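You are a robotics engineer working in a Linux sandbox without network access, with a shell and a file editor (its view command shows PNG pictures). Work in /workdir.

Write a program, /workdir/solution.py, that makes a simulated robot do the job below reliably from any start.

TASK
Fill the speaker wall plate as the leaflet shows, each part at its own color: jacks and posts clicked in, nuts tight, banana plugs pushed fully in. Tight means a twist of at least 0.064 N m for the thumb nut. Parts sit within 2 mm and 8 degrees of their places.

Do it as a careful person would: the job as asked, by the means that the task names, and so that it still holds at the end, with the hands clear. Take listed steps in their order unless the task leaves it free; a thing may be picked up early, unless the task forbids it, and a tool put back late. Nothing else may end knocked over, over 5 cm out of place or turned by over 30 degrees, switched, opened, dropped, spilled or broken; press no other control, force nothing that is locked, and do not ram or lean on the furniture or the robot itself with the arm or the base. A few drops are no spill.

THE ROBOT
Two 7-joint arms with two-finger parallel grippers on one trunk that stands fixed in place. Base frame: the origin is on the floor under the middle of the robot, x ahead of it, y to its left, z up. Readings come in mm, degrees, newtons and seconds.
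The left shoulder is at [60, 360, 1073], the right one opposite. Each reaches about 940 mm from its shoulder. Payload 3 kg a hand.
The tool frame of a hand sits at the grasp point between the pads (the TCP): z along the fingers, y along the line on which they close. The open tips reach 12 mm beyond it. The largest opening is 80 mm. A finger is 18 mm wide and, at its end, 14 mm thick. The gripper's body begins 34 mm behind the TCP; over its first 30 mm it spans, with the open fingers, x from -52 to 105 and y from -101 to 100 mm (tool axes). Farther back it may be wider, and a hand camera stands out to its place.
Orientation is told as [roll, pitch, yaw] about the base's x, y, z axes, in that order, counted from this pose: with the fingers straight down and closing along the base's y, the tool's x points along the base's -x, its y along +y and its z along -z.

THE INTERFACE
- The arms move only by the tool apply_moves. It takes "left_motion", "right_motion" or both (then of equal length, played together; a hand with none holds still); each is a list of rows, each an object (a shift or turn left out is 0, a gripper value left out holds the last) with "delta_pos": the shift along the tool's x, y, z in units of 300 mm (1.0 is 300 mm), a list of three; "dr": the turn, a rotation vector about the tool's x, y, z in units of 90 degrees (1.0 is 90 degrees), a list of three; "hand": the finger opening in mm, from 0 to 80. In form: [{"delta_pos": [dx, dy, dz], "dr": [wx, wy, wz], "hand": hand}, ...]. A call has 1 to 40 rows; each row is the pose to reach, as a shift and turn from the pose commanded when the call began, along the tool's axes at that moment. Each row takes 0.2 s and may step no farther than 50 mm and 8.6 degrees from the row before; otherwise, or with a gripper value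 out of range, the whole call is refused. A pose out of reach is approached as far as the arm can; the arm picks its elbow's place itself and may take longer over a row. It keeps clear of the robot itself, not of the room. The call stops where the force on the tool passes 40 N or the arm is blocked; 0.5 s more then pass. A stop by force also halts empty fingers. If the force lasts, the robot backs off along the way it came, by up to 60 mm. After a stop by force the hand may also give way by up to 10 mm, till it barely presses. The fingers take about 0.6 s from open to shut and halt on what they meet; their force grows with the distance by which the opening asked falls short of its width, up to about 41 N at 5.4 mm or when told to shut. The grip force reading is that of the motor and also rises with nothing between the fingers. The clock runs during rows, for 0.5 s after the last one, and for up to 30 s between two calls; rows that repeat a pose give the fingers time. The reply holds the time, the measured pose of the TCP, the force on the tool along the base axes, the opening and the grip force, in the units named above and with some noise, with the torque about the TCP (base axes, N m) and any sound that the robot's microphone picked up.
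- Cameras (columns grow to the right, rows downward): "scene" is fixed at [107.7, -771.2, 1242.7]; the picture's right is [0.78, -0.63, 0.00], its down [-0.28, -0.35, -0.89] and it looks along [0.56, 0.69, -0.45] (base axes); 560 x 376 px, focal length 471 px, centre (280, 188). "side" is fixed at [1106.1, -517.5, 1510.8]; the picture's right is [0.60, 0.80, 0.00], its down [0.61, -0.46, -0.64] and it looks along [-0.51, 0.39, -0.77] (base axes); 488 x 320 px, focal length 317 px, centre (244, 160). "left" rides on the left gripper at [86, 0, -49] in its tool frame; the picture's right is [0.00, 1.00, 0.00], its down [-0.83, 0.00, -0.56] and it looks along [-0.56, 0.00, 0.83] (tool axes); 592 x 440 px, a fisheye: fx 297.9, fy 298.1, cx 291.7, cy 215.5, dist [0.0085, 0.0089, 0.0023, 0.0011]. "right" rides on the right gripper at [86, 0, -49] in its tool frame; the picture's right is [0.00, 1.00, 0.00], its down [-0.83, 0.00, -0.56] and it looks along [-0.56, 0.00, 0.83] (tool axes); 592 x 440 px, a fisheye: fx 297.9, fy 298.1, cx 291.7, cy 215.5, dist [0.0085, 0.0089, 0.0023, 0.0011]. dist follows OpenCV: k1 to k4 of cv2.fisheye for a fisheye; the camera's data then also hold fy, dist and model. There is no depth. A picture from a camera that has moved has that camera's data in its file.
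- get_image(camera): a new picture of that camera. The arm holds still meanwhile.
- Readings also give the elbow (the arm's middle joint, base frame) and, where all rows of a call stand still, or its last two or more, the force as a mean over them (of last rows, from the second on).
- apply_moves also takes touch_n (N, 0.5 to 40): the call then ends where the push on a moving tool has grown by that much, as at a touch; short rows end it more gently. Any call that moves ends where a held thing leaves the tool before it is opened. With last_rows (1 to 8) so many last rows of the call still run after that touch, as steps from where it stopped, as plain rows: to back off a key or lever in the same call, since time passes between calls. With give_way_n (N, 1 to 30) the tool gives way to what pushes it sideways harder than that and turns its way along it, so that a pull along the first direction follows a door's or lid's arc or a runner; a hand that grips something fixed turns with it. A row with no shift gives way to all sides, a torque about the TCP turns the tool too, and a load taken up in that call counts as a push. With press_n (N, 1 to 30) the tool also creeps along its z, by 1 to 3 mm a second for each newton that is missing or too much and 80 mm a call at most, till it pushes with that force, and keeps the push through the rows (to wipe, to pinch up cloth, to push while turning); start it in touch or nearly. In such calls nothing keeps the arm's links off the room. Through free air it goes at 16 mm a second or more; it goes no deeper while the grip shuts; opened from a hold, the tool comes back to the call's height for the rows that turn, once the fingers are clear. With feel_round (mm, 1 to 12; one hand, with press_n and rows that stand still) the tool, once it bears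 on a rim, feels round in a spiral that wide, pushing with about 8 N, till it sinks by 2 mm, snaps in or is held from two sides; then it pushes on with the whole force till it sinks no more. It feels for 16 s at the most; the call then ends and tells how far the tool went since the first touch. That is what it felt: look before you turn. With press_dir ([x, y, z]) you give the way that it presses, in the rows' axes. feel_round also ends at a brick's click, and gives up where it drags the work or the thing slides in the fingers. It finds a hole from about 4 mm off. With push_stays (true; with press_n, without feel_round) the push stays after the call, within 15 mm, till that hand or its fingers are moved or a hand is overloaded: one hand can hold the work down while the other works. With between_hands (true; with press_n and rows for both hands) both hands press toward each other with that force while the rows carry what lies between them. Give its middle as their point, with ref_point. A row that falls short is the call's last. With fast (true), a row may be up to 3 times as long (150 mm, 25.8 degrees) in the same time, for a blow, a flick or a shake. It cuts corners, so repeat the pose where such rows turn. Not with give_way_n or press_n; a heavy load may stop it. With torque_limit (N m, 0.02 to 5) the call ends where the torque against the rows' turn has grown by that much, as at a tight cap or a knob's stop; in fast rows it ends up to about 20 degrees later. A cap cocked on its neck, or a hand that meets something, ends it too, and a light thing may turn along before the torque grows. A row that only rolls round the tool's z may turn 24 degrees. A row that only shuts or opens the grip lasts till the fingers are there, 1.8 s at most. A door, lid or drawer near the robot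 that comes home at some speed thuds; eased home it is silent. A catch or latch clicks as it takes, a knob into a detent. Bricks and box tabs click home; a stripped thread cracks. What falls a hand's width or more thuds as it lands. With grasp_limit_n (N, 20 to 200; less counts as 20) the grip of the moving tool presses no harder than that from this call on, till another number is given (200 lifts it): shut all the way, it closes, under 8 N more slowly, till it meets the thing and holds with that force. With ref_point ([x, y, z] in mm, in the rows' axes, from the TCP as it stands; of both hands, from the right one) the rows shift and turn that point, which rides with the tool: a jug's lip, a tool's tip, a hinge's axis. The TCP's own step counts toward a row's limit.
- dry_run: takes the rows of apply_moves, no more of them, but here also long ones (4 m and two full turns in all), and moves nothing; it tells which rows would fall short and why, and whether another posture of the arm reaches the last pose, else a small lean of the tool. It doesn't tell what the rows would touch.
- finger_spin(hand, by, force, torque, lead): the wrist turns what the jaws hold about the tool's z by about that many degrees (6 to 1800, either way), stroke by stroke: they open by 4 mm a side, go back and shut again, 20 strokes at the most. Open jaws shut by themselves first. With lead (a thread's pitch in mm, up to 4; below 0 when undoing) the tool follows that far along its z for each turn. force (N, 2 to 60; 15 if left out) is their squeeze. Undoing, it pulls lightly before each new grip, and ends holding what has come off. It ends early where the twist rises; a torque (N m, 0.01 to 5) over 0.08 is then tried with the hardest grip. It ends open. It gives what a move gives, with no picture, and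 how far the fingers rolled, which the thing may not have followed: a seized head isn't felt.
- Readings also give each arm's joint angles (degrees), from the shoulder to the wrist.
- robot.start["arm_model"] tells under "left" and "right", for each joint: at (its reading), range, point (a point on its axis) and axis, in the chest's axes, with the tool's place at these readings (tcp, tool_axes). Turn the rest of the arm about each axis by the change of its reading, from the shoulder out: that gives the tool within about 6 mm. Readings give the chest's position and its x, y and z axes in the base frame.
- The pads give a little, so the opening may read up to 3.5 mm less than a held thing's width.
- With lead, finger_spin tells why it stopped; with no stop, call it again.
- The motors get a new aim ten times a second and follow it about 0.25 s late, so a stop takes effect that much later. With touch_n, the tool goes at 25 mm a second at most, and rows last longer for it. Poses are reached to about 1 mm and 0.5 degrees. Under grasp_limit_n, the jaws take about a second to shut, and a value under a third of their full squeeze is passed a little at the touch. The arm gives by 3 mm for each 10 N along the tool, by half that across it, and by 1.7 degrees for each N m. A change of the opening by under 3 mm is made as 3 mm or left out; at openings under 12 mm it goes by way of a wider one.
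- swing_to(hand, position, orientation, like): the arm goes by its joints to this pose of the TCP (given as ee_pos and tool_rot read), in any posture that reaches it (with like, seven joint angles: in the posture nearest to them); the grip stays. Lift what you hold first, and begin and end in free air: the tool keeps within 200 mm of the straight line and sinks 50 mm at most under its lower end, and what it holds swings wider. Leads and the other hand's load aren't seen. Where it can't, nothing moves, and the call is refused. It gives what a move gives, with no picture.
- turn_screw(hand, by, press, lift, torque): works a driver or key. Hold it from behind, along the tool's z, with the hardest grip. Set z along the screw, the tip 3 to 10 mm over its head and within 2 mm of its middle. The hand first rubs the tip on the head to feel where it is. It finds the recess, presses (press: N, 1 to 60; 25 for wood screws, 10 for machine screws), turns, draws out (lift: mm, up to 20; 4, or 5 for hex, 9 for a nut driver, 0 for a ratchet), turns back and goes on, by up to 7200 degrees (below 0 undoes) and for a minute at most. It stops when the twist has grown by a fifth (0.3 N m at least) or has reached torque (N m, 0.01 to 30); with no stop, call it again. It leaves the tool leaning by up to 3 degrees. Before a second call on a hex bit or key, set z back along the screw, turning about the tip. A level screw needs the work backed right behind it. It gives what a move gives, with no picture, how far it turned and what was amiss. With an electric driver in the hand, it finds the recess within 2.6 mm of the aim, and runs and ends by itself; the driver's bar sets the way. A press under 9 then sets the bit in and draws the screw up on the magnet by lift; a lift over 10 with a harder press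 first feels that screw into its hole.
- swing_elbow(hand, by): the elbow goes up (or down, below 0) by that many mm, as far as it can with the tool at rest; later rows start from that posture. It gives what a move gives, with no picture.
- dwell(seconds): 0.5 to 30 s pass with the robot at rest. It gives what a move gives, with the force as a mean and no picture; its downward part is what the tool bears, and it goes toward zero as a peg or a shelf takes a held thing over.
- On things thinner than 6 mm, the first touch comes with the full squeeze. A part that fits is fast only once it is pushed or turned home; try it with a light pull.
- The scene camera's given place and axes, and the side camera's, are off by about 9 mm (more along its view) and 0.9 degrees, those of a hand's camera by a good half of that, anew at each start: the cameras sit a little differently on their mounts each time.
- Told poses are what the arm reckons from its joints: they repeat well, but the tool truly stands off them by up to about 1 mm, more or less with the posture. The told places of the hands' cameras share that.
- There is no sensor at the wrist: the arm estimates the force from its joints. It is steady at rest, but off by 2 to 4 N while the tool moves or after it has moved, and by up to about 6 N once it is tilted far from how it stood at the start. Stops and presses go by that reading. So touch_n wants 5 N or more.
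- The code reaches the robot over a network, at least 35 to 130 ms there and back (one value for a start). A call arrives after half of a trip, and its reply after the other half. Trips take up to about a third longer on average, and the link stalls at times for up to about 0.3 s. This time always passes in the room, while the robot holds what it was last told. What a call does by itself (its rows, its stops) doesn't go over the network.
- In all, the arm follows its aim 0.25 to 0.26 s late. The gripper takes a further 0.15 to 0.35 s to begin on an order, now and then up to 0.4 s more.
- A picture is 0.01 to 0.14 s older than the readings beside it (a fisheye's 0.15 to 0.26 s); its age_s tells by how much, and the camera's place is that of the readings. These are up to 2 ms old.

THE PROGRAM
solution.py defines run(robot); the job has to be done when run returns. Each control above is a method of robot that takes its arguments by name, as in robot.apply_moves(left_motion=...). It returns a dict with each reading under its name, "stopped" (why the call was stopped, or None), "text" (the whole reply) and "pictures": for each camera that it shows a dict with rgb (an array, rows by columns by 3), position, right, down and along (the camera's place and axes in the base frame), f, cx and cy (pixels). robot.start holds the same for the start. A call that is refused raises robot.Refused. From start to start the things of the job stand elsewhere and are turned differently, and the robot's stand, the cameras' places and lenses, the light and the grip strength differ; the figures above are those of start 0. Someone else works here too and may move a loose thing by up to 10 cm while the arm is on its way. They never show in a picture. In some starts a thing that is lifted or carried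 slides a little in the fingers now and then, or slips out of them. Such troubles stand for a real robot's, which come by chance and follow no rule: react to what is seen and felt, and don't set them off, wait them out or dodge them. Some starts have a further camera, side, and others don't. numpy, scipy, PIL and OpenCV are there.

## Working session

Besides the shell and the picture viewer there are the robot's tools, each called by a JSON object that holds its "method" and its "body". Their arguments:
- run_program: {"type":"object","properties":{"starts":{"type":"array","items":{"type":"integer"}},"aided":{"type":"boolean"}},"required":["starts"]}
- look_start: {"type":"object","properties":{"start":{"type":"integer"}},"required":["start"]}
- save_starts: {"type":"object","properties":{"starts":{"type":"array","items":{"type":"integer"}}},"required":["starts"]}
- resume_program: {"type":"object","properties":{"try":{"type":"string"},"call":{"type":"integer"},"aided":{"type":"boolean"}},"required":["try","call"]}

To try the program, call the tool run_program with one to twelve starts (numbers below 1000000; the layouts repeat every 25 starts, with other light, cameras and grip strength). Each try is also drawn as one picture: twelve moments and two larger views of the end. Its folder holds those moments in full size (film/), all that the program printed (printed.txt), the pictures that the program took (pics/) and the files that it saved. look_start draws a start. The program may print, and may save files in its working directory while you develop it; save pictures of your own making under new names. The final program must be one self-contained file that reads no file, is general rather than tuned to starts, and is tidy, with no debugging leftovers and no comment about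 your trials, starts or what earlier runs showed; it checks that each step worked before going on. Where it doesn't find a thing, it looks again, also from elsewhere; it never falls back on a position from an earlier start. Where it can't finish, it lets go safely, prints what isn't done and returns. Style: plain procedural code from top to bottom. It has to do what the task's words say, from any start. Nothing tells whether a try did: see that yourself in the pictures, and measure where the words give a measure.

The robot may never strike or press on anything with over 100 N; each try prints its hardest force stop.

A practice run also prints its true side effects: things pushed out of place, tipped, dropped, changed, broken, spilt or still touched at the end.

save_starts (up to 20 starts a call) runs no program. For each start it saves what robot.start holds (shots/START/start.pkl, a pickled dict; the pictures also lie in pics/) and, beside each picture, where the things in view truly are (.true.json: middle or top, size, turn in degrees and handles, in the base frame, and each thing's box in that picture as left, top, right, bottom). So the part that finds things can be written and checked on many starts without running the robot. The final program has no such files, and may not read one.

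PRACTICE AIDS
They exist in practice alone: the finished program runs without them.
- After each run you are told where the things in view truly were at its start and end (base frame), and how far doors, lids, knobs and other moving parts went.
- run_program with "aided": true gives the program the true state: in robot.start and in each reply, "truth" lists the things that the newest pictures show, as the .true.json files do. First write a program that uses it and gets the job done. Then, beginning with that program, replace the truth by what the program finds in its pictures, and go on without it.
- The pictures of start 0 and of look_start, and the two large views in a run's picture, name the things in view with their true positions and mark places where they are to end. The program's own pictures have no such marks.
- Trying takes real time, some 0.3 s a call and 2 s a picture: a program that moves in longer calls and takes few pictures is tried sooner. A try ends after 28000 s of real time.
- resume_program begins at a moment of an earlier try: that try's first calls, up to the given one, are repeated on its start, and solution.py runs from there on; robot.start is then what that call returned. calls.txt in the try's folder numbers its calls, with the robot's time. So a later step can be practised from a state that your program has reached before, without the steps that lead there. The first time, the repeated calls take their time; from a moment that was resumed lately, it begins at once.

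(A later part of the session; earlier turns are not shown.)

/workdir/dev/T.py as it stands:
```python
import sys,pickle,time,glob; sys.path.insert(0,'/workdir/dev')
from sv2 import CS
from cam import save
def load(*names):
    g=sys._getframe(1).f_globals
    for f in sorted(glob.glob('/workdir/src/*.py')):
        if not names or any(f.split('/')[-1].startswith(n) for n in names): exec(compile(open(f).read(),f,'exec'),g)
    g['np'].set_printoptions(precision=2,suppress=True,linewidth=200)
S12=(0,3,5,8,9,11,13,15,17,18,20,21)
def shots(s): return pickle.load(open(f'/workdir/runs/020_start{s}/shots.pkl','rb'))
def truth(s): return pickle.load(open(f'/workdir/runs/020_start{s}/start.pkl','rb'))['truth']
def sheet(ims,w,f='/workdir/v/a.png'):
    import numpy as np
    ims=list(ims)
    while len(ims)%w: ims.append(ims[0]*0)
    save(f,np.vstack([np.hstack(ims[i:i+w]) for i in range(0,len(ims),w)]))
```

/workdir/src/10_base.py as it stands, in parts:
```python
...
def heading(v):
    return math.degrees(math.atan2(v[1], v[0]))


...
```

View /workdir/v/jacks.png

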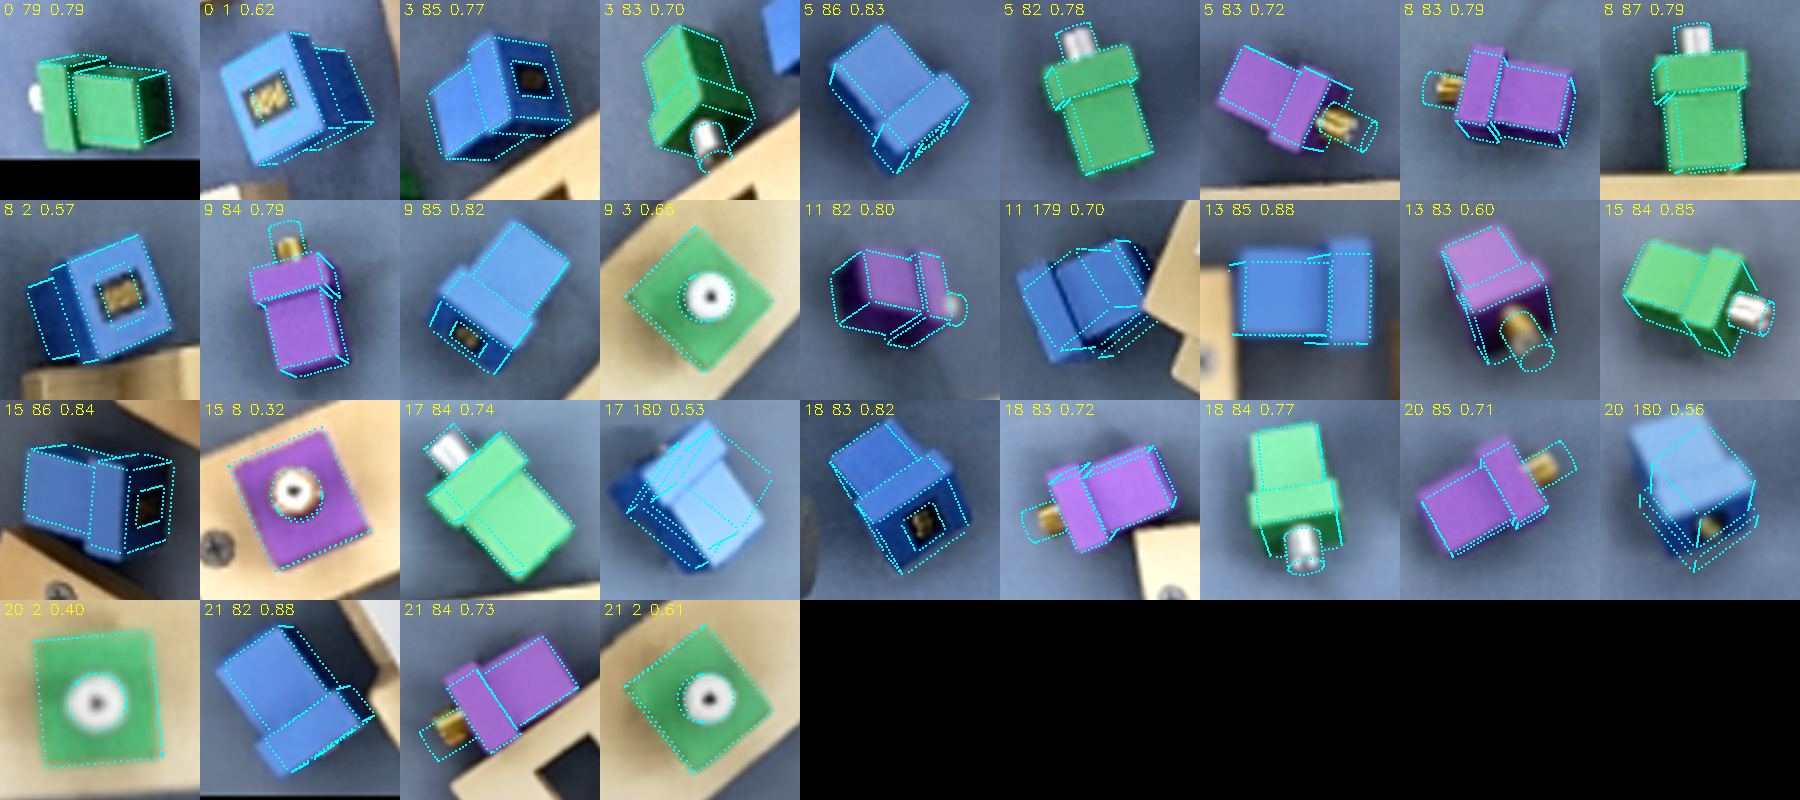

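```bash
cd /workdir; grep -n "roll" dev/e2[0-5].py | cut -c1-170 | head -30; for r in 025 026 027 028 029; do echo == $r; wc -l runs/${r}_start22/log.txt; done; cd dev; cat > t17.py <<'E'
from fs import *
out=pickle.load(open('det.pkl','rb'))
for s in S12:
    kit,ext,bulky,parts,G=out[s]
    print(s,[( (b.p-kit.p)[:2].round().tolist(), round(heading(b.R[:,1])-90), b.solids[0].half.round().tolist()) for b in bulky])
E
python3 t17.py
```

```text
dev/e20.py:13:        grip(R,0,grasp_limit_n=20); tz(R,'shut'); roll(R,15,step=3,hold=1); tz(R,'turned'); grip(R,25); tz(R,'open'); truth(R,H); roll(R,-15,step=15)
dev/e24.py:9:        grip(R,0,grasp_limit_n=20); tz(R,'shut'); roll(R,15,step=3,hold=1); tz(R,'turned'); grip(R,25); tz(R,'open'); truth(R,H); roll(R,-15,step=15)
== 025
21 runs/025_start22/log.txt
== 026
19 runs/026_start22/log.txt
== 027
83 runs/027_start22/log.txt
== 028
29 runs/028_start22/log.txt
== 029
31 runs/029_start22/log.txt
0 [([184.0, -62.0], -2, [60.0, 214.0, 148.0]), ([35.0, -504.0], 90, [56.0, 172.0, 75.0]), ([116.0, -173.0], 56, [35.0, 41.0, 22.0])]
3 [([182.0, 34.0], 3, [60.0, 214.0, 148.0]), ([19.0, -504.0], 90, [52.0, 160.0, 75.0]), ([193.0, -234.0], 0, [42.0, 38.0, 22.0])]
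5 [([186.0, 32.0], -1, [60.0, 216.0, 148.0]), ([9.0, -500.0], 90, [56.0, 150.0, 75.0]), ([166.0, -247.0], 74, [34.0, 40.0, 22.0])]
8 [([184.0, -1.0], 0, [60.0, 212.0, 148.0]), ([10.0, -500.0], 90, [60.0, 152.0, 75.0]), ([118.0, -214.0], 63, [34.0, 39.0, 22.0])]
9 [([184.0, 4.0], 0, [60.0, 212.0, 148.0]), ([10.0, -504.0], 90, [56.0, 150.0, 75.0]), ([108.0, -174.0], 90, [34.0, 40.0, 22.0])]
11 [([149.0, 44.0], 4, [60.0, 212.0, 148.0]), ([11.0, -502.0], 90, [58.0, 148.0, 75.0]), ([127.0, -326.0], 74, [36.0, 41.0, 22.0])]
13 [([184.0, -4.0], 1, [60.0, 212.0, 148.0]), ([14.0, -500.0], 90, [56.0, 150.0, 75.0]), ([174.0, -299.0], 8, [41.0, 39.0, 22.0])]
15 [([162.0, -7.0], -3, [60.0, 214.0, 148.0]), ([42.0, -502.0], 90, [54.0, 180.0, 75.0]), ([151.0, -323.0], 9, [40.0, 43.0, 22.0])]
17 [([184.0, 3.0], 0, [60.0, 212.0, 148.0]), ([8.0, -504.0], 2, [149.0, 57.0, 75.0]), ([126.0, -281.0], 31, [35.0, 38.0, 22.0])]
18 [([184.0, -5.0], 0, [60.0, 215.0, 148.0]), ([10.0, -504.0], -270, [56.0, 148.0, 75.0]), ([126.0, -248.0], 12, [40.0, 36.0, 22.0])]
20 [([186.0, -41.0], 1, [60.0, 212.0, 148.0]), ([9.0, -502.0], 90, [58.0, 148.0, 75.0]), ([102.0, -239.0], 53, [34.0, 38.0, 22.0])]
21 [([165.0, 40.0], -4, [60.0, 212.0, 148.0]), ([8.0, -500.0], -270, [56.0, 148.0, 75.0]), ([117.0, -282.0], 63, [34.0, 38.0, 22.0])]
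```

```bash
cd /workdir; cat dev/e23.py dev/e24.py dev/e25.py | cut -c1-220; sed -e 's/stopped in row[^"]*//' -e 's/ rt [0-9]*//' runs/027_start22/log.txt | cut -c1-160 | grep -v "bushing" | head -60
```

```text
def run(robot):
    resume(robot)
    L,R='left','right'; D=rot([0,0,0])
    H=np.array([709.6,-242.2,784.5])
    go(R,[H[0],H[1],808],D,hold=1); grip(R,0,grasp_limit_n=20); grip(R,0,grasp_limit_n=200); truth(R,H)
    for lift in (6,32):
        go(R,[H[0],H[1],808+lift],step=3,hold=1)
        go(R,[H[0],H[1],812],step=3,hold=1); truth(R,H)
        go(R,[H[0]-2.5,H[1],795],step=2,touch_n=22); truth(R,H)
        sync(R)
        if 'snap' in S.r['text']: break
    grip(R,25); truth(R,H)
def tz(h,tag):
    r=S.robot.dwell(seconds=1.); print('    ',tag,'Tz',r[h+'_torque'],r[h+'_contact_force'],r[h+'_tool_rot'],'heard' in r['text'],file=S.f,flush=True)
def run(robot):
    resume(robot)
    L,R='left','right'; D=rot([0,0,0])
    H=np.array([710.0,-242.2,784.5])
    go(R,[H[0],H[1],827],rot([0,0,10]),hold=1)
    for s in range(5):
        grip(R,0,grasp_limit_n=20); tz(R,'shut'); roll(R,15,step=3,hold=1); tz(R,'turned'); grip(R,25); tz(R,'open'); truth(R,H); roll(R,-15,step=15)
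    rel(R,[0,0,40])
    G=np.array([710,-417,740.])
    go(R,G+[0,0,110],D,hand=26); go(R,G+[0,0,50],step=20,hold=1); grip(R,0,grasp_limit_n=200); rel(R,[0,0,30],step=10); rel(R,[0,0,70]); go(R,H+[0,0,95],hold=1); truth(R,H)
    go(R,H+[0,0,50],step=2,touch_n=6,tag='touch'); truth(R,H)
    for f in (10,15,20,25):
        sync(R); rel(R,[0,0,-20],step=2,touch_n=f,tag='touch'); truth(R,H)
        if 'heard' in S.r['text']: break
    sync(R); grip(R,26); rel(R,[0,0,40]); truth(R,H)
def run(robot):
    resume(robot)
    L,R='left','right'; D=rot([0,0,0])
    H=np.array([710.0,-242.2,784.5])
    S.cmd[R]=np.array([710,-242.2,879.5]),D
    go(R,[H[0],H[1],868],step=3,hold=1)
    for z in (864,860,856,853,852,851,850,849,848,847,846,845,844,843):
        go(R,[H[0]-.25*max(0,848.5-z),H[1],z],hold=2,step=2)
    truth(R,H)
    for z in (846,848,849,850,851,852,853,855):
        go(R,[H[0]-.25*max(0,848.5-z),H[1],z],hold=2,step=2)
    truth(R,H)
1 go r [ 710.1 -242.   826.5] err [ 0.1  0.2 -0.5] [-0.   0.1  0. ] F [0.3, 0.4, -0.7] Tz -0.02 o 25.2 0.1 t 345.4 
2 grip r [ 710.2 -242.3  826.6] err [ 0.2 -0.1 -0.4] [-0.   0.1 -0.1] F [-0.1, 0.5, -0.3] Tz -0.04 o 17.0 19.2 t 347.0 
     shut Tz [-0.18, -0.04, -0.04] [0.2, 0.5, -0.1] [0.0, 0.1, 9.9] False
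3 roll15 yaw -4.7 r [ 710.2 -242.3  826.5]  F [0.9, -0.5, 0.7] Tz 0.09 o 17.0 19.3 t 350.2 
     turned Tz [0.04, 0.15, 0.08] [0.8, -0.7, 0.7] [0.1, 0.1, -4.7] False
4 grip r [ 710.2 -242.3  826.5] err [ 0.2 -0.1 -0.5] [ 0.1  0.1 -0.2] F [0.8, -0.8, 0.6] Tz -0.08 o 25.2 0.1 t 353.2 
     open Tz [0.05, 0.14, -0.08] [0.9, -0.9, 0.5] [0.1, 0.1, -5.2] False
   T {'name': 'thumb nut', 'centre': [710.0, -242.0, 811.0], 'yaw': -119.0, 'tilt': 0, 'foot_top_z': [802.0, 819.0]}
   T {'name': 'binding post', 'centre': [710.0, -242.0, 794.0], 'yaw': -31.0, 'tilt': 0, 'foot_top_z': [771.0, 816.0]}
6 roll-15 yaw 10.1 r [ 710.1 -241.6  826.7]  F [-0.7, 0.2, 1.8] Tz -0.05 o 25.2 0.1 t 355.6 
7 grip r [ 710.3 -242.3  826.8] err [ 0.3 -0.1 -0.2] [ 0.1  0.1 -0.1] F [0.7, 1.0, -0.2] Tz -0.04 o 17.2 18.4 t 356.9 
     shut Tz [-0.21, -0.04, -0.04] [0.4, 1.2, -0.2] [0.1, 0.1, 9.9] False
8 roll15 yaw -4.8 r [ 710.2 -242.3  826.7]  F [1.2, 0.2, -0.5] Tz 0.17 o 17.0 18.0 t 360.2 
     turned Tz [-0.13, 0.12, 0.16] [1.4, 0.1, -0.6] [0.1, 0.1, -4.8] False
9 grip r [ 710.2 -242.3  826.7] err [ 0.2 -0.1 -0.3] [ 0.1 -0.   0.2] F [1.5, 0.1, -0.6] Tz 0.02 o 25.2 0.1 t 363.2 
     open Tz [-0.11, 0.1, 0.03] [1.3, -0.2, -0.5] [0.1, 0.0, -4.8] False
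   T {'name': 'thumb nut', 'centre': [710.0, -242.0, 811.0], 'yaw': -119.0, 'tilt': 0, 'foot_top_z': [802.0, 819.0]}
   T {'name': 'binding post', 'centre': [710.0, -242.0, 794.0], 'yaw': -31.0, 'tilt': 0, 'foot_top_z': [771.0, 816.0]}
11 roll-15 yaw 10.3 r [ 709.9 -241.8  827.3]  F [0.0, 0.7, -0.2] Tz -0.04 o 25.2 0.0 t 365.5 
12 grip r [ 709.6 -242.3  827.1] err [-0.4 -0.1  0.1] [0.1 0.  0.2] F [0.4, 0.5, 0.1] Tz 0.04 o 17.2 18.6 t 367.1 
     shut Tz [-0.14, 0.02, 0.04] [0.1, 0.4, -0.1] [0.1, 0.0, 10.2] False
13 roll15 yaw -4.5 r [ 709.4 -242.3  827.1]  F [0.1, 0.3, -0.9] Tz 0.19 o 17.0 17.9 t 370.4 
     turned Tz [-0.03, -0.11, 0.18] [0.1, 0.3, -0.9] [0.2, 0.0, -4.5] False
14 grip r [ 709.4 -242.3  827.1] err [-0.6 -0.1  0.1] [ 0.2 -0.   0. ] F [0.6, 0.1, -0.7] Tz 0.03 o 25.2 0.1 t 373.1 
     open Tz [-0.03, -0.07, 0.03] [0.6, -0.2, -0.8] [0.2, 0.0, -5.0] False
   T {'name': 'thumb nut', 'centre': [710.0, -242.0, 811.0], 'yaw': -119.0, 'tilt': 0, 'foot_top_z': [802.0, 819.0]}
   T {'name': 'binding post', 'centre': [710.0, -242.0, 794.0], 'yaw': -31.0, 'tilt': 0, 'foot_top_z': [771.0, 816.0]}
16 roll-15 yaw 10.2 r [ 709.8 -242.1  827.1]  F [0.5, 0.7, 0.0] Tz -0.02 o 25.2 0.1 t 375.5 
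17 grip r [ 710.  -242.4  827.3] err [ 0.  -0.2  0.3] [0.1 0.  0.1] F [-0.4, 0.8, 0.9] Tz -0.04 o 17.2 18.2 t 376.8 
     shut Tz [-0.19, -0.03, -0.04] [-0.5, 0.5, 0.7] [0.1, 0.0, 10.1] False
18 roll15 yaw -4.6 r [ 709.8 -242.3  827.3]  F [-0.1, 0.4, -0.3] Tz 0.27 o 17.0 18.4 t 380.1 
     turned Tz [-0.1, -0.03, 0.26] [0.0, 0.4, 0.1] [0.1, 0.0, -4.6] False
19 grip r [ 709.8 -242.3  827.2] err [-0.2 -0.1  0.2] [ 0.1 -0.  -0.1] F [-0.5, 0.6, 0.1] Tz 0.09 o 25.2 0.1 t 382.8 
     open Tz [-0.16, -0.06, 0.09] [-0.2, 0.6, -0.1] [0.1, 0.0, -5.1] False
   T {'name': 'thumb nut', 'centre': [710.0, -242.0, 811.0], 'yaw': -119.0, 'tilt': 0, 'foot_top_z': [802.0, 819.0]}
   T {'name': 'binding post', 'centre': [710.0, -242.0, 794.0], 'yaw': -31.0, 'tilt': 0, 'foot_top_z': [771.0, 816.0]}
21 roll-15 yaw 10.2 r [ 710.1 -242.9  827.2]  F [0.9, 0.2, 0.7] Tz 0.0 o 25.2 0.0 t 385.4 
22 grip r [ 710.  -242.3  827.4] err [ 0.  -0.1  0.4] [ 0.1  0.  -0.1] F [0.1, 0.7, 3.0] Tz -0.03 o 17.2 18.1 t 386.7 
     shut Tz [-0.04, 0.02, -0.03] [0.4, 0.7, 3.0] [0.1, 0.0, 9.9] False
23 roll15 yaw -4.7 r [ 709.6 -242.3  827.2]  F [-0.4, 0.0, -1.5] Tz 0.31 o 17.0 17.7 t 390.0 
     turned Tz [-0.04, -0.14, 0.29] [-0.7, -0.2, -1.4] [0.1, 0.0, -4.6] False
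24 grip r [ 709.6 -242.3  827.2] err [-0.4 -0.1  0.2] [ 0.1 -0.  -0.1] F [-0.4, -0.4, -1.6] Tz 0.14 o 25.2 0.0 t 393.0 
     open Tz [-0.05, -0.12, 0.14] [-0.2, -0.2, -1.5] [0.1, 0.0, -5.1] False
   T {'name': 'thumb nut', 'centre': [710.0, -242.0, 811.0], 'yaw': -119.0, 'tilt': 0, 'foot_top_z': [802.0, 819.0]}
   T {'name': 'binding post', 'centre': [710.0, -242.0, 794.0], 'yaw': -31.0, 'tilt': 0, 'foot_top_z': [771.0, 816.0]}
26 roll-15 yaw 10.1 r [ 709.8 -242.5  827.3]  F [1.4, -0.6, -0.3] Tz -0.07 o 25.2 0.0 t 395.5 
27 go r [ 709.4 -242.7  866.4] err [-0.6 -0.5 -0.6] [0.1 0.  0. ] F [-0.3, -0.3, -0.7] Tz 0.09 o 25.2 0.0 t 396.2 
28 go r [ 709.5 -417.4  848.9] err [-0.5 -0.4 -1.1] [0.4 0.2 0.4] F [0.2, -0.2, 0.6] Tz 0.06 o 25.2 0.1 t 397.6 
29 go r [ 709.8 -417.3  789. ] err [-0.2 -0.3 -1. ] [ 0.3  0.2 -0.1] F [0.3, 0.4, 0.3] Tz 0.05 o 25.2 0.0 t 398.9 
30 grip r [ 709.8 -417.3  789. ] err [-0.2 -0.3 -1. ] [ 0.3  0.2 -0.1] F [0.3, 0.2, 0.4] Tz 0.04 o 11.8 39.1 t 400.2 
31 go r [ 709.5 -417.   819.4] err [-0.5  0.  -0.6] [ 0.3  0.2 -0.1] F [-0.2, 0.6, 0.4] Tz -0.03 o 11.8 39.4 t 401.4 
32 go r [ 709.9 -417.5  889. ] err [-0.1 -0.5 -1. ] [ 0.3  0.3 -0.1] F [0.5, 0.0, -1.4] Tz 0.07 o 11.8 39.4 t 402.3 
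33 go r [ 709.5 -242.3  878.9] err [-0.5 -0.1 -0.6] [ 0.4  0.2 -0. ] F [-0.2, 0.7, 0.5] Tz 0.05 o 11.8 39.5 t 403.9 
   T {'name': 'banana plug', 'centre': [710.0, -242.0, 856.0], 'yaw': -90.0, 'tilt': 0, 'foot_top_z': [831.0, 882.0]}
   T {'name': 'thumb nut', 'centre': [710.0, -242.0, 811.0], 'yaw': -119.0, 'tilt': 0, 'foot_top_z': [802.0, 819.0]}
   T {'name': 'binding post', 'centre': [710.0, -242.0, 794.0], 'yaw': -31.0, 'tilt': 0, 'foot_top_z': [771.0, 816.0]}
35 touch r [ 710.1 -242.4  848.5] err [ 0.1 -0.2 14. ] [ 0.3  0.2 -0.1] F [1.0, 0.7, 1.0] Tz 0.03 o 11.8 39.6 t 408.3 [""]
   T {'name': 'banana plug', 'centre': [710.0, -242.0, 826.0], 'yaw': -90.0, 'tilt': 0, 'foot_top_z': [800.0, 851.0]}
   T {'name': 'thumb nut', 'centre': [710.0, -242.0, 811.0], 'yaw': -119.0, 'tilt': 0, 'foot_top_z': [802.0, 819.0]}
   T {'name': 'binding post', 'centre': [710.0, -242.0, 794.0], 'yaw': -31.0, 'tilt': 0, 'foot_top_z': [771.0, 816.0]}
```

```bash
cd /workdir; sed -e 's/stopped in row[^"]*//' -e 's/ rt [0-9]*//' runs/028_start22/log.txt | cut -c1-160 | grep -v "bushing" | head -30; sed -e 's/ rt [0-9]*//' runs/026_start22/log.txt | cut -c1-330 | grep -v "bushing" | head -20
```

```text
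1 go r [ 709.8 -242.5  815.2] err [ -0.2  -0.3 -52.8] [ 0.1  0.  10.1] F [1.5, 0.5, 0.1] Tz -0.06 o 25.2 0.1 t 387.6 
2 go r [ 709.9 -242.5  811.2] err [ -0.1  -0.3 -52.8] [ 0.1  0.  10.1] F [0.3, 0.6, 0.8] Tz 0.04 o 25.2 0.1 t 389.0 
3 go r [ 710.1 -242.2  806.6] err [  0.1   0.  -53.4] [ 0.1  0.  10.1] F [0.6, -0.3, 0.7] Tz 0.11 o 25.2 0.0 t 390.3 
4 go r [ 709.9 -242.7  803.2] err [ -0.1  -0.5 -52.8] [ 0.1  0.  10.1] F [0.6, 0.6, 1.2] Tz 0.09 o 25.2 0.1 t 391.7 
5 go r [ 709.9 -242.4  800.5] err [ -0.1  -0.2 -52.5] [ 0.1  0.  10.1] F [-0.1, 1.1, 0.5] Tz 0.02 o 25.2 0.0 t 393.0 
6 go r [ 709.8 -242.5  799.5] err [ -0.2  -0.3 -52.5] [ 0.1  0.  10.1] F [0.9, 1.0, 0.5] Tz 0.06 o 25.2 0.0 t 394.2 
7 go r [ 709.8 -242.5  798.6] err [ -0.2  -0.3 -52.4] [ 0.1  0.  10.1] F [2.1, 1.0, 0.1] Tz 0.03 o 25.2 0.1 t 395.3 
8 go r [ 710.  -242.3  797.5] err [  0.   -0.1 -52.5] [ 0.1  0.  10.1] F [1.9, 0.1, 0.4] Tz 0.02 o 25.2 0.0 t 396.4 
9 go r [ 710.  -242.3  797.4] err [  0.   -0.1 -51.6] [ 0.   0.  10.1] F [1.4, 0.0, 2.7] Tz 0.01 o 25.2 0.2 t 397.6 
10 go r [ 710.  -242.3  797.4] err [  0.1  -0.1 -50.6] [ 0.   0.  10.1] F [0.5, -0.4, 5.0] Tz 0.0 o 25.2 0.1 t 398.7 
11 go r [ 710.  -242.3  797.4] err [  0.4  -0.1 -49.6] [ 0.   0.  10.1] F [-0.3, -0.5, 6.9] Tz 0.02 o 25.2 0.1 t 399.9 
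12 go r [ 710.  -242.3  797.4] err [  0.6  -0.1 -48.6] [ 0.   0.  10.1] F [-1.3, -0.5, 8.9] Tz 0.01 o 25.2 0.0 t 401.0 
13 go r [ 710.  -242.3  797.4] err [  0.9  -0.1 -47.6] [ 0.   0.  10.1] F [0.3, -1.4, 10.1] Tz 0.03 o 25.2 0.2 t 402.2 
14 go r [ 710.  -242.3  797.4] err [  1.1  -0.1 -46.6] [ 0.  -0.1 10.1] F [0.8, 0.1, 11.5] Tz 0.03 o 25.2 0.0 t 403.3 
15 go r [ 710.  -242.3  797.4] err [  1.4  -0.1 -45.6] [ 0.  -0.1 10.1] F [0.1, -0.2, 13.5] Tz 0.03 o 25.2 0.0 t 404.4 
   T {'name': 'thumb nut', 'centre': [710.0, -242.0, 811.0], 'yaw': -119.0, 'tilt': 0, 'foot_top_z': [802.0, 819.0]}
   T {'name': 'binding post', 'centre': [710.0, -242.0, 794.0], 'yaw': -31.0, 'tilt': 0, 'foot_top_z': [771.0, 816.0]}
17 go r [ 710.  -242.3  797.4] err [  0.6  -0.1 -48.6] [ 0.   0.  10.1] F [-1.4, -0.3, 8.9] Tz 0.01 o 25.2 0.0 t 405.9 
18 go r [ 710.  -242.3  797.4] err [  0.1  -0.1 -50.6] [ 0.   0.  10.1] F [0.5, -0.2, 5.1] Tz 0.02 o 25.2 0.0 t 407.2 
19 go r [ 710.  -242.3  797.4] err [  0.   -0.1 -51.6] [ 0.   0.  10.1] F [1.5, 0.1, 3.1] Tz 0.0 o 25.2 0.2 t 408.3 
20 go r [ 709.9 -242.3  797.4] err [ -0.1  -0.1 -52.6] [ 0.1  0.  10.1] F [2.1, 0.2, 0.9] Tz 0.03 o 25.2 0.1 t 409.5 
21 go r [ 709.6 -242.4  798.4] err [ -0.4  -0.2 -52.6] [ 0.1  0.  10.1] F [1.3, 0.0, 0.7] Tz -0.03 o 25.2 0.1 t 410.6 
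22 go r [ 709.7 -242.4  799.5] err [ -0.3  -0.2 -52.5] [ 0.1  0.  10.1] F [1.1, 0.7, 0.0] Tz 0.05 o 25.2 0.2 t 411.8 
23 go r [ 709.8 -242.4  800.2] err [ -0.2  -0.2 -52.8] [ 0.1  0.  10.1] F [1.5, 0.0, -0.4] Tz 0.06 o 25.2 0.0 t 412.9 
24 go r [ 709.6 -242.5  801.8] err [ -0.4  -0.3 -53.2] [ 0.1  0.  10.1] F [0.7, 0.2, 0.5] Tz 0.01 o 25.2 0.1 t 414.1 
   T {'name': 'thumb nut', 'centre': [710.0, -242.0, 811.0], 'yaw': -119.0, 'tilt': 0, 'foot_top_z': [802.0, 819.0]}
   T {'name': 'binding post', 'centre': [710.0, -242.0, 794.0], 'yaw': -31.0, 'tilt': 0, 'foot_top_z': [771.0, 816.0]}
1 go r [ 709.6 -242.5  807.8] err [ 0.  -0.3 -0.2] [-0.2 -0.   0.2] F [0.8, 0.0, 1.3] Tz 0.06 o 25.2 0.1 t 334.4 
2 grip r [ 709.7 -242.5  807.8] err [ 0.1 -0.3 -0.2] [-0.2 -0.1  0.2] F [0.9, 0.1, 1.2] Tz 0.06 o 17.6 19.5 t 336.0 
3 grip r [ 709.7 -242.5  807.8] err [ 0.1 -0.3 -0.2] [-0.2 -0.1  0.1] F [1.0, -0.1, 1.4] Tz 0.06 o 17.2 38.9 t 337.2 
   T {'name': 'thumb nut', 'centre': [709.0, -242.0, 811.0], 'yaw': -111.0, 'tilt': 0, 'foot_top_z': [802.0, 819.0]}
   T {'name': 'binding post', 'centre': [709.0, -242.0, 794.0], 'yaw': -31.0, 'tilt': 0, 'foot_top_z': [771.0, 816.0]}
5 go r [ 709.6 -242.7  813.9] err [ 0.  -0.5 -0.1] [-0.2 -0.   0.2] F [0.9, 0.1, -0.1] Tz 0.05 o 17.2 38.9 t 338.4 
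6 go r [ 709.7 -242.7  811.7] err [ 0.1 -0.5 -0.3] [-0.2 -0.1  0.1] F [1.0, -0.2, -0.7] Tz 0.05 o 17.2 39.3 t 339.4 
   T {'name': 'thumb nut', 'centre': [709.0, -242.0, 814.0], 'yaw': -111.0, 'tilt': 0, 'foot_top_z': [806.0, 823.0]}
   T {'name': 'binding post', 'centre': [710.0, -242.0, 797.0], 'yaw': -31.0, 'tilt': 0, 'foot_top_z': [775.0, 820.0]}
8 go r [ 710.2 -242.4  808. ] err [ 3.1 -0.2 13. ] [-0.2 -0.3  0.1] F [2.1, 0.6, 0.5] Tz 0.08 o 17.2 39.0 t 342.0 ['heard: snap', "stopped in row 9 (right hand): the force on the tool changed by as much as was asked; the commanded pose now lies on the row's line, as far along as the tool got"]
   T {'name': 'thumb nut', 'centre': [710.0, -242.0, 811.0], 'yaw': -111.0, 'tilt': 0, 'foot_top_z': [802.0, 819.0]}
   T {'name': 'binding post', 'centre': [710.0, -242.0, 794.0], 'yaw': -31.0, 'tilt': 0, 'foot_top_z': [771.0, 816.0]}
10 grip r [ 709.2 -241.8  808.1] err [-1.   0.6  0.1] [-0.  -0.   0.1] F [1.5, 0.1, -0.4] Tz 0.1 o 25.2 0.0 t 343.5 
   T {'name': 'thumb nut', 'centre': [710.0, -242.0, 811.0], 'yaw': -111.0, 'tilt': 0, 'foot_top_z': [802.0, 819.0]}
   T {'name': 'binding post', 'centre': [710.0, -242.0, 794.0], 'yaw': -31.0, 'tilt': 0, 'foot_top_z': [771.0, 816.0]}
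```

```bash
cd /workdir; grep -l "200" dev/e1[0-9].py dev/e2[0-2].py; cat dev/e19.py dev/e15.py | cut -c1-230; for r in 021 022 023 024; do echo == $r; sed -e 's/stopped in row[^"]*//' -e 's/ rt [0-9]*//' runs/${r}_start22/log.txt | cut -c1-170 | grep -v "bushing\|binding" | head -16; done
```

```text
dev/e10.py
dev/e17.py
dev/e18.py
dev/e19.py
dev/e21.py
def tz(h,tag):
    r=S.robot.dwell(seconds=1.); print('    ',tag,'Tz',r[h+'_torque'],r[h+'_contact_force'],r[h+'_tool_rot'],'heard' in r['text'],file=S.f,flush=True)
def run(robot):
    resume(robot)
    L,R='left','right'; D=rot([0,0,0])
    H=np.array([710.05,-242.3,784.5])
    z=830.
    go(R,[H[0],H[1],z],rot([0,0,100]),hold=1)
    for s in range(3):
        roll(R,200,step=20,hold=2); truth(R,H)
        rel(R,[0,0,6],hold=1); roll(R,-200,step=24); z=max(z-.55,829)
        if s<2: go(R,[H[0],H[1],z],step=2,hold=2)
    rel(R,[0,0,3]); go(R,[H[0],H[1],838],rot([0,0,40]),hand=25,hold=3); go(R,[H[0],H[1],826],hold=1)
    for s in range(5):
        grip(R,0,grasp_limit_n=20); tz(R,'shut'); roll(R,30,step=5,hold=1); tz(R,'turned'); tz(R,'turned'); grip(R,25); tz(R,'open'); truth(R,H); roll(R,-30,step=15)
def wrist(h,a):
    p,Q=pose(h); j=list(S.r[h+'_joint angles']); j[6]+=a
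    Q=Q@Rot.from_rotvec([0,0,a],degrees=True).as_matrix()
    o=Rot.from_matrix(Q@DOWN).as_euler('xyz',degrees=True)
    try: call('swing_to',h,position=p.tolist(),orientation=o.tolist(),like=j)
    except S.robot.Refused as e: print('refused',e,file=S.f,flush=True); raise
    print('    ',S.r[h+'_joint angles'],S.r[h+'_tool_rot'],file=S.f,flush=True)
def run(robot):
    resume(robot)
    L,R='left','right'; D=rot([0,0,0])
    H=np.array([686+24,-190-52.2,784.5])
    grip(R,25); go(R,H+[0,0,35.5],D); print('    ',S.r[R+'_joint angles'],file=S.f); wrist(R,-60)
    for s in range(9):
        grip(R,0,grasp_limit_n=20)
        wrist(R,120)
        pop='pop' in S.r['text']
        grip(R,25); truth(R,H)
        wrist(R,-120)
== 021
1 grip r [ 708.5 -242.3  820.3] err [0.1 0.  0.1] [0. 0. 0.] F [0.8, 0.6, -0.8] Tz -0.01 o 25.2 0.0 t 70.6 
2 go r [ 710.1 -242.2  841.1] err [ 0.1  0.1 -0.9] [-0.1  0.1 -0.1] F [1.2, 0.3, -1.1] Tz -0.04 o 25.2 0.1 t 71.3 
3 grip r [ 710.  -242.2  842.1] err [-0.   0.1  0.1] [-0.1  0.1 -0.1] F [1.3, -0.8, -0.2] Tz -0.03 o 0.0 20.3 t 73.1 
4 roll-100 yaw 100.2 r [ 710.  -242.3  841.9]  F [-0.7, -0.2, -0.7] Tz -0.04 o 0.0 20.6 t 74.6 
5 go r [ 710.5 -241.9  836. ] err [0.5 0.4 0. ] [-0.2 -0.1  0. ] F [0.5, -0.2, 0.5] Tz -0.04 o 0.0 21.0 t 75.8 
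6 go r [ 710.3 -241.9  834.9] err [ 0.2  0.4 -0.1] [-0.2 -0.1  0. ] F [0.2, -0.1, -0.6] Tz -0.02 o 0.0 20.8 t 76.9 
7 go r [ 710.4 -241.9  834.5] err [0.4 0.4 0.5] [-0.2 -0.1  0. ] F [0.6, 1.0, 0.7] Tz -0.01 o 0.0 20.8 t 78.1 
8 go r [ 710.4 -241.9  834.5] err [0.4 0.4 1.5] [-0.2 -0.1  0. ] F [-0.1, 0.9, 3.7] Tz -0.01 o 0.0 20.6 t 79.2 
   T {'name': 'thumb nut', 'centre': [710.0, -242.0, 814.0], 'yaw': -178.0, 'tilt': 0, 'foot_top_z': [805.0, 822.0]}
10 roll200 yaw -100.1 r [ 710.1 -242.4  834.3]  F [-0.6, -0.6, 2.5] Tz -0.02 o 0.0 20.7 t 82.2 
   T {'name': 'thumb nut', 'centre': [710.0, -242.0, 813.0], 'yaw': 10.0, 'tilt': 0, 'foot_top_z': [805.0, 822.0]}
12 go r [ 709.7 -242.1  837.4] err [-0.3  0.2 -0.6] [-0.2  0.   0.1] F [-0.5, -1.0, 0.9] Tz -0.07 o 0.0 20.7 t 83.2 
13 roll-200 yaw 100.4 r [ 709.7 -242.5  837.2]  F [1.2, -0.5, 0.1] Tz -0.05 o 0.0 21.0 t 85.5 
14 go r [ 710.1 -242.4  834.1] err [ 0.1 -0.1  1.6] [-0.1 -0.2 -0.2] F [0.6, -0.6, 1.7] Tz -0.03 o 0.0 21.1 t 87.1 
15 roll200 yaw -100.1 r [ 710.5 -242.5  833.7]  F [-0.1, -0.5, 2.8] Tz -0.01 o 0.0 21.2 t 90.0 
   T {'name': 'thumb nut', 'centre': [710.0, -242.0, 813.0], 'yaw': -169.0, 'tilt': 0, 'foot_top_z': [804.0, 821.0]}
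== 022
1 go r [ 710.3 -242.   831.7] err [0.2 0.3 1.7] [ 0.1  0.  -0.1] F [-0.4, -0.8, 5.1] Tz -0.04 o 0.0 20.8 t 127.9 
2 roll200 yaw -99.9 r [ 710.7 -243.3  831.6]  F [-0.9, -2.7, 3.9] Tz 0.02 o 0.0 20.8 t 130.9 
   T {'name': 'thumb nut', 'centre': [710.0, -242.0, 811.0], 'yaw': -164.0, 'tilt': 0, 'foot_top_z': [802.0, 819.0]}
4 go r [ 709.4 -242.4  834.6] err [-0.6 -0.1 -1.4] [ 0.2 -0.2  0.3] F [-0.2, 0.5, -1.1] Tz 0.08 o 0.0 21.4 t 131.9 
5 roll-200 yaw 100.8 r [ 709.3 -242.1  833.8]  F [0.4, 0.8, 1.2] Tz -0.08 o 0.0 20.9 t 134.2 
6 go r [ 710.2 -242.8  831.6] err [ 0.2 -0.5  2.1] [-0.1 -0.3  0.1] F [-2.5, -0.8, 9.1] Tz -0.07 o 0.0 20.9 t 135.9 
7 roll200 yaw -100.0 r [ 710.4 -242.5  831.5]  F [-1.6, -0.6, 5.4] Tz 0.03 o 0.0 20.5 t 138.9 ['heard: pop']
   T {'name': 'thumb nut', 'centre': [711.0, -241.0, 811.0], 'yaw': 139.0, 'tilt': 0, 'foot_top_z': [802.0, 819.0]}
9 go r [ 709.9 -242.6  833.7] err [-0.1 -0.3 -1.8] [ 0.  -0.3 -0. ] F [0.8, 0.2, -0.1] Tz -0.02 o 0.0 20.9 t 139.9 ['heard: snap']
10 roll-200 yaw 100.7 r [ 710.4 -242.4  834.1]  F [-0.2, 1.1, 0.0] Tz 0.07 o 0.0 20.6 t 142.2 
11 go r [ 710.3 -242.5  831.3] err [ 0.2 -0.2  2.3] [-0.1 -0.3  0.3] F [-4.6, -0.7, 8.7] Tz 0.13 o 0.0 20.9 t 144.0 
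12 roll200 yaw -100.0 r [ 710.6 -243.9  831.5]  F [0.4, -1.6, 7.7] Tz 0.06 o 0.0 20.4 t 146.9 ['heard: pop']
   T {'name': 'thumb nut', 'centre': [709.0, -241.0, 811.0], 'yaw': 96.0, 'tilt': 0, 'foot_top_z': [802.0, 819.0]}
14 go r [ 709.8 -242.7  833.6] err [-0.2 -0.4 -1.4] [0.  0.  0.1] F [1.3, -0.4, -0.5] Tz -0.01 o 0.0 21.0 t 147.9 ['heard: snap']
15 roll-200 yaw 100.5 r [ 709.8 -242.1  833.8]  F [0.8, 0.4, -0.6] Tz 0.02 o 0.0 20.5 t 150.3 
16 go r [ 709.8 -242.4  835.9] err [-0.2 -0.1 -2.1] [-0.1 -0.   0. ] F [0.6, 0.0, -1.4] Tz 0.01 o 0.0 21.2 t 151.0 
== 023
1 go r [ 709.7 -241.5  826.1] err [-0.3  0.7  0.1] [-0.  -0.3  0.1] F [1.4, 0.4, -1.2] Tz -0.07 o 25.2 0.1 t 216.8 
2  fine r [ 710.4 -243.   826.4] err [ 0.4 -0.8  0.4] [0.2 0.2 0.1] F [1.1, 0.2, -0.8] Tz -0.11 o 25.2 0.1 t 217.5 
3  fine r [ 709.9 -241.7  826.3] err [-0.1  0.5  0.3] [-0.2  0.4 -0.4] F [1.5, -1.1, 0.3] Tz 0.02 o 25.2 0.0 t 218.3 
4  fine r [ 709.4 -242.4  825.4] err [-0.6 -0.2 -0.6] [-0.  -0.1  0.1] F [-0.1, 0.1, 0.6] Tz 0.04 o 25.2 0.1 t 219.0 
5 grip r [ 709.6 -242.   825.7] err [0.2 0.4 0.3] [ 0.1 -0.2  0.1] F [-0.1, -0.1, 0.3] Tz -0.01 o 17.0 19.3 t 220.6 
6 go r [ 710.2 -242.   831.9] err [ 0.2  0.2 -0.1] [ 0.1 -0.2 -0. ] F [0.8, 0.1, 0.3] Tz -0.03 o 17.0 19.3 t 221.9 
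   T {'name': 'thumb nut', 'centre': [710.0, -242.0, 817.0], 'yaw': -51.0, 'tilt': 0, 'foot_top_z': [808.0, 825.0]}
8 go r [ 710.4 -242.   827.2] err [0.4 0.2 1.2] [-0.  -0.3  0.1] F [1.3, 0.7, 2.7] Tz 0.09 o 17.0 19.8 t 223.3 
   T {'name': 'thumb nut', 'centre': [710.0, -242.0, 812.0], 'yaw': -51.0, 'tilt': 0, 'foot_top_z': [803.0, 820.0]}
10 grip r [ 710.4 -241.8  826. ] err [0.4 0.4 0. ] [-0.  -0.3  0.1] F [0.9, 1.1, -0.5] Tz 0.03 o 25.0 0.0 t 224.8 
   T {'name': 'thumb nut', 'centre': [710.0, -242.0, 812.0], 'yaw': -51.0, 'tilt': 0, 'foot_top_z': [804.0, 821.0]}
12 go r [ 710.2 -242.   839.6] err [ 0.2  0.2 -0.4] [-0.  -0.1  0.1] F [-0.1, -0.6, -0.6] Tz -0.01 o 25.0 0.0 t 225.6 
13 grip r [ 710.2 -242.   840. ] err [0.2 0.2 0. ] [-0.  -0.3  0.1] F [0.5, 0.1, -0.4] Tz -0.05 o 0.0 22.1 t 227.3 
14 go r [ 711.3 -241.7  831.7] err [1.3 0.5 9.7] [-0.1 -0.2  0.1] F [-1.2, -0.1, 2.0] Tz 0.0 o 0.0 22.2 t 230.0 [""]
   T {'name': 'thumb nut', 'centre': [711.0, -242.0, 811.0], 'yaw': -52.0, 'tilt': 1, 'foot_top_z': [802.0, 819.0]}
16 go r [ 708.4 -242.   837. ] err [-1.6  0.2 -1. ] [-0.  -0.3  0.1] F [-0.1, 0.9, -0.5] Tz 0.0 o 0.0 22.5 t 230.8 
== 024
1 go r [ 709.8 -242.5  822.5] err [ 0.  -0.3 -0.5] [ 0.   0.1 -0.2] F [0.8, -0.8, -0.4] Tz 0.04 o 25.2 0.1 t 277.4 
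2 grip r [ 709.9 -242.6  822.5] err [ 0.1 -0.4 -0.5] [ 0.   0.1 -0.2] F [0.7, -0.2, -0.3] Tz 0.05 o 17.4 18.9 t 278.7 
3 grip r [ 709.9 -242.6  822.5] err [ 0.1 -0.4 -0.5] [ 0.   0.1 -0.1] F [1.1, -0.2, 0.2] Tz 0.05 o 17.0 38.9 t 280.0 
   T {'name': 'thumb nut', 'centre': [711.0, -242.0, 811.0], 'yaw': -110.0, 'tilt': 0, 'foot_top_z': [802.0, 819.0]}
5 go r [ 709.5 -242.7  828.5] err [-0.3 -0.5 -0.5] [ 0.   0.1 -0.2] F [-0.2, -0.4, 0.6] Tz -0.01 o 17.0 38.9 t 281.2 
6 go r [ 709.3 -242.6  825.4] err [-0.5 -0.4 -0.6] [ 0.   0.2 -0.1] F [0.6, -0.7, 1.3] Tz -0.04 o 17.0 39.3 t 282.1 
7 go r [ 709.3 -242.4  823.7] err [-0.5 -0.2 -0.3] [ 0.   0.1 -0.2] F [0.2, -0.3, 1.6] Tz -0.04 o 17.0 39.2 t 283.1 
8 go r [ 709.5 -242.4  823.7] err [-0.3 -0.2  0.7] [ 0.   0.2 -0.1] F [-2.1, 0.3, 3.3] Tz -0.03 o 17.0 39.0 t 284.0 
9 go r [ 709.4 -242.4  823.7] err [-0.4 -0.2  1.7] [ 0.   0.1 -0.2] F [-1.2, 0.1, 4.8] Tz -0.04 o 17.0 39.2 t 285.0 
10 go r [ 709.5 -242.3  823.6] err [-0.3 -0.1  2.6] [ 0.   0.1 -0.2] F [-1.7, -0.3, 6.6] Tz -0.04 o 17.0 39.2 t 285.9 
11 go r [ 709.5 -242.3  823.6] err [-0.3 -0.1  3.6] [ 0.   0.1 -0.2] F [-2.6, -0.6, 8.3] Tz -0.04 o 17.0 39.2 t 286.9 
12 go r [ 709.6 -242.3  823.5] err [-0.2 -0.1  4.5] [ 0.   0.1 -0.2] F [-3.5, -0.7, 10.4] Tz -0.04 o 17.0 39.1 t 287.8 
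13 go r [ 709.8 -242.2  823.5] err [0.  0.  5.5] [ 0.   0.1 -0.2] F [-3.9, -0.8, 12.1] Tz -0.04 o 17.0 38.9 t 288.7 
   T {'name': 'thumb nut', 'centre': [711.0, -242.0, 812.0], 'yaw': -111.0, 'tilt': 1, 'foot_top_z': [803.0, 820.0]}
15 go r [ 709.2 -242.7  828.5] err [ 0.1 -0.5 -0.5] [ 0.   0.1 -0.2] F [0.2, -1.1, -0.5] Tz -0.08 o 17.0 38.6 t 290.3 
16 go r [ 709.2 -242.6  825.6] err [ 0.1 -0.4 -0.4] [ 0.   0.1 -0.2] F [-0.3, -0.4, -0.2] Tz -0.01 o 17.0 38.8 t 291.3 
```

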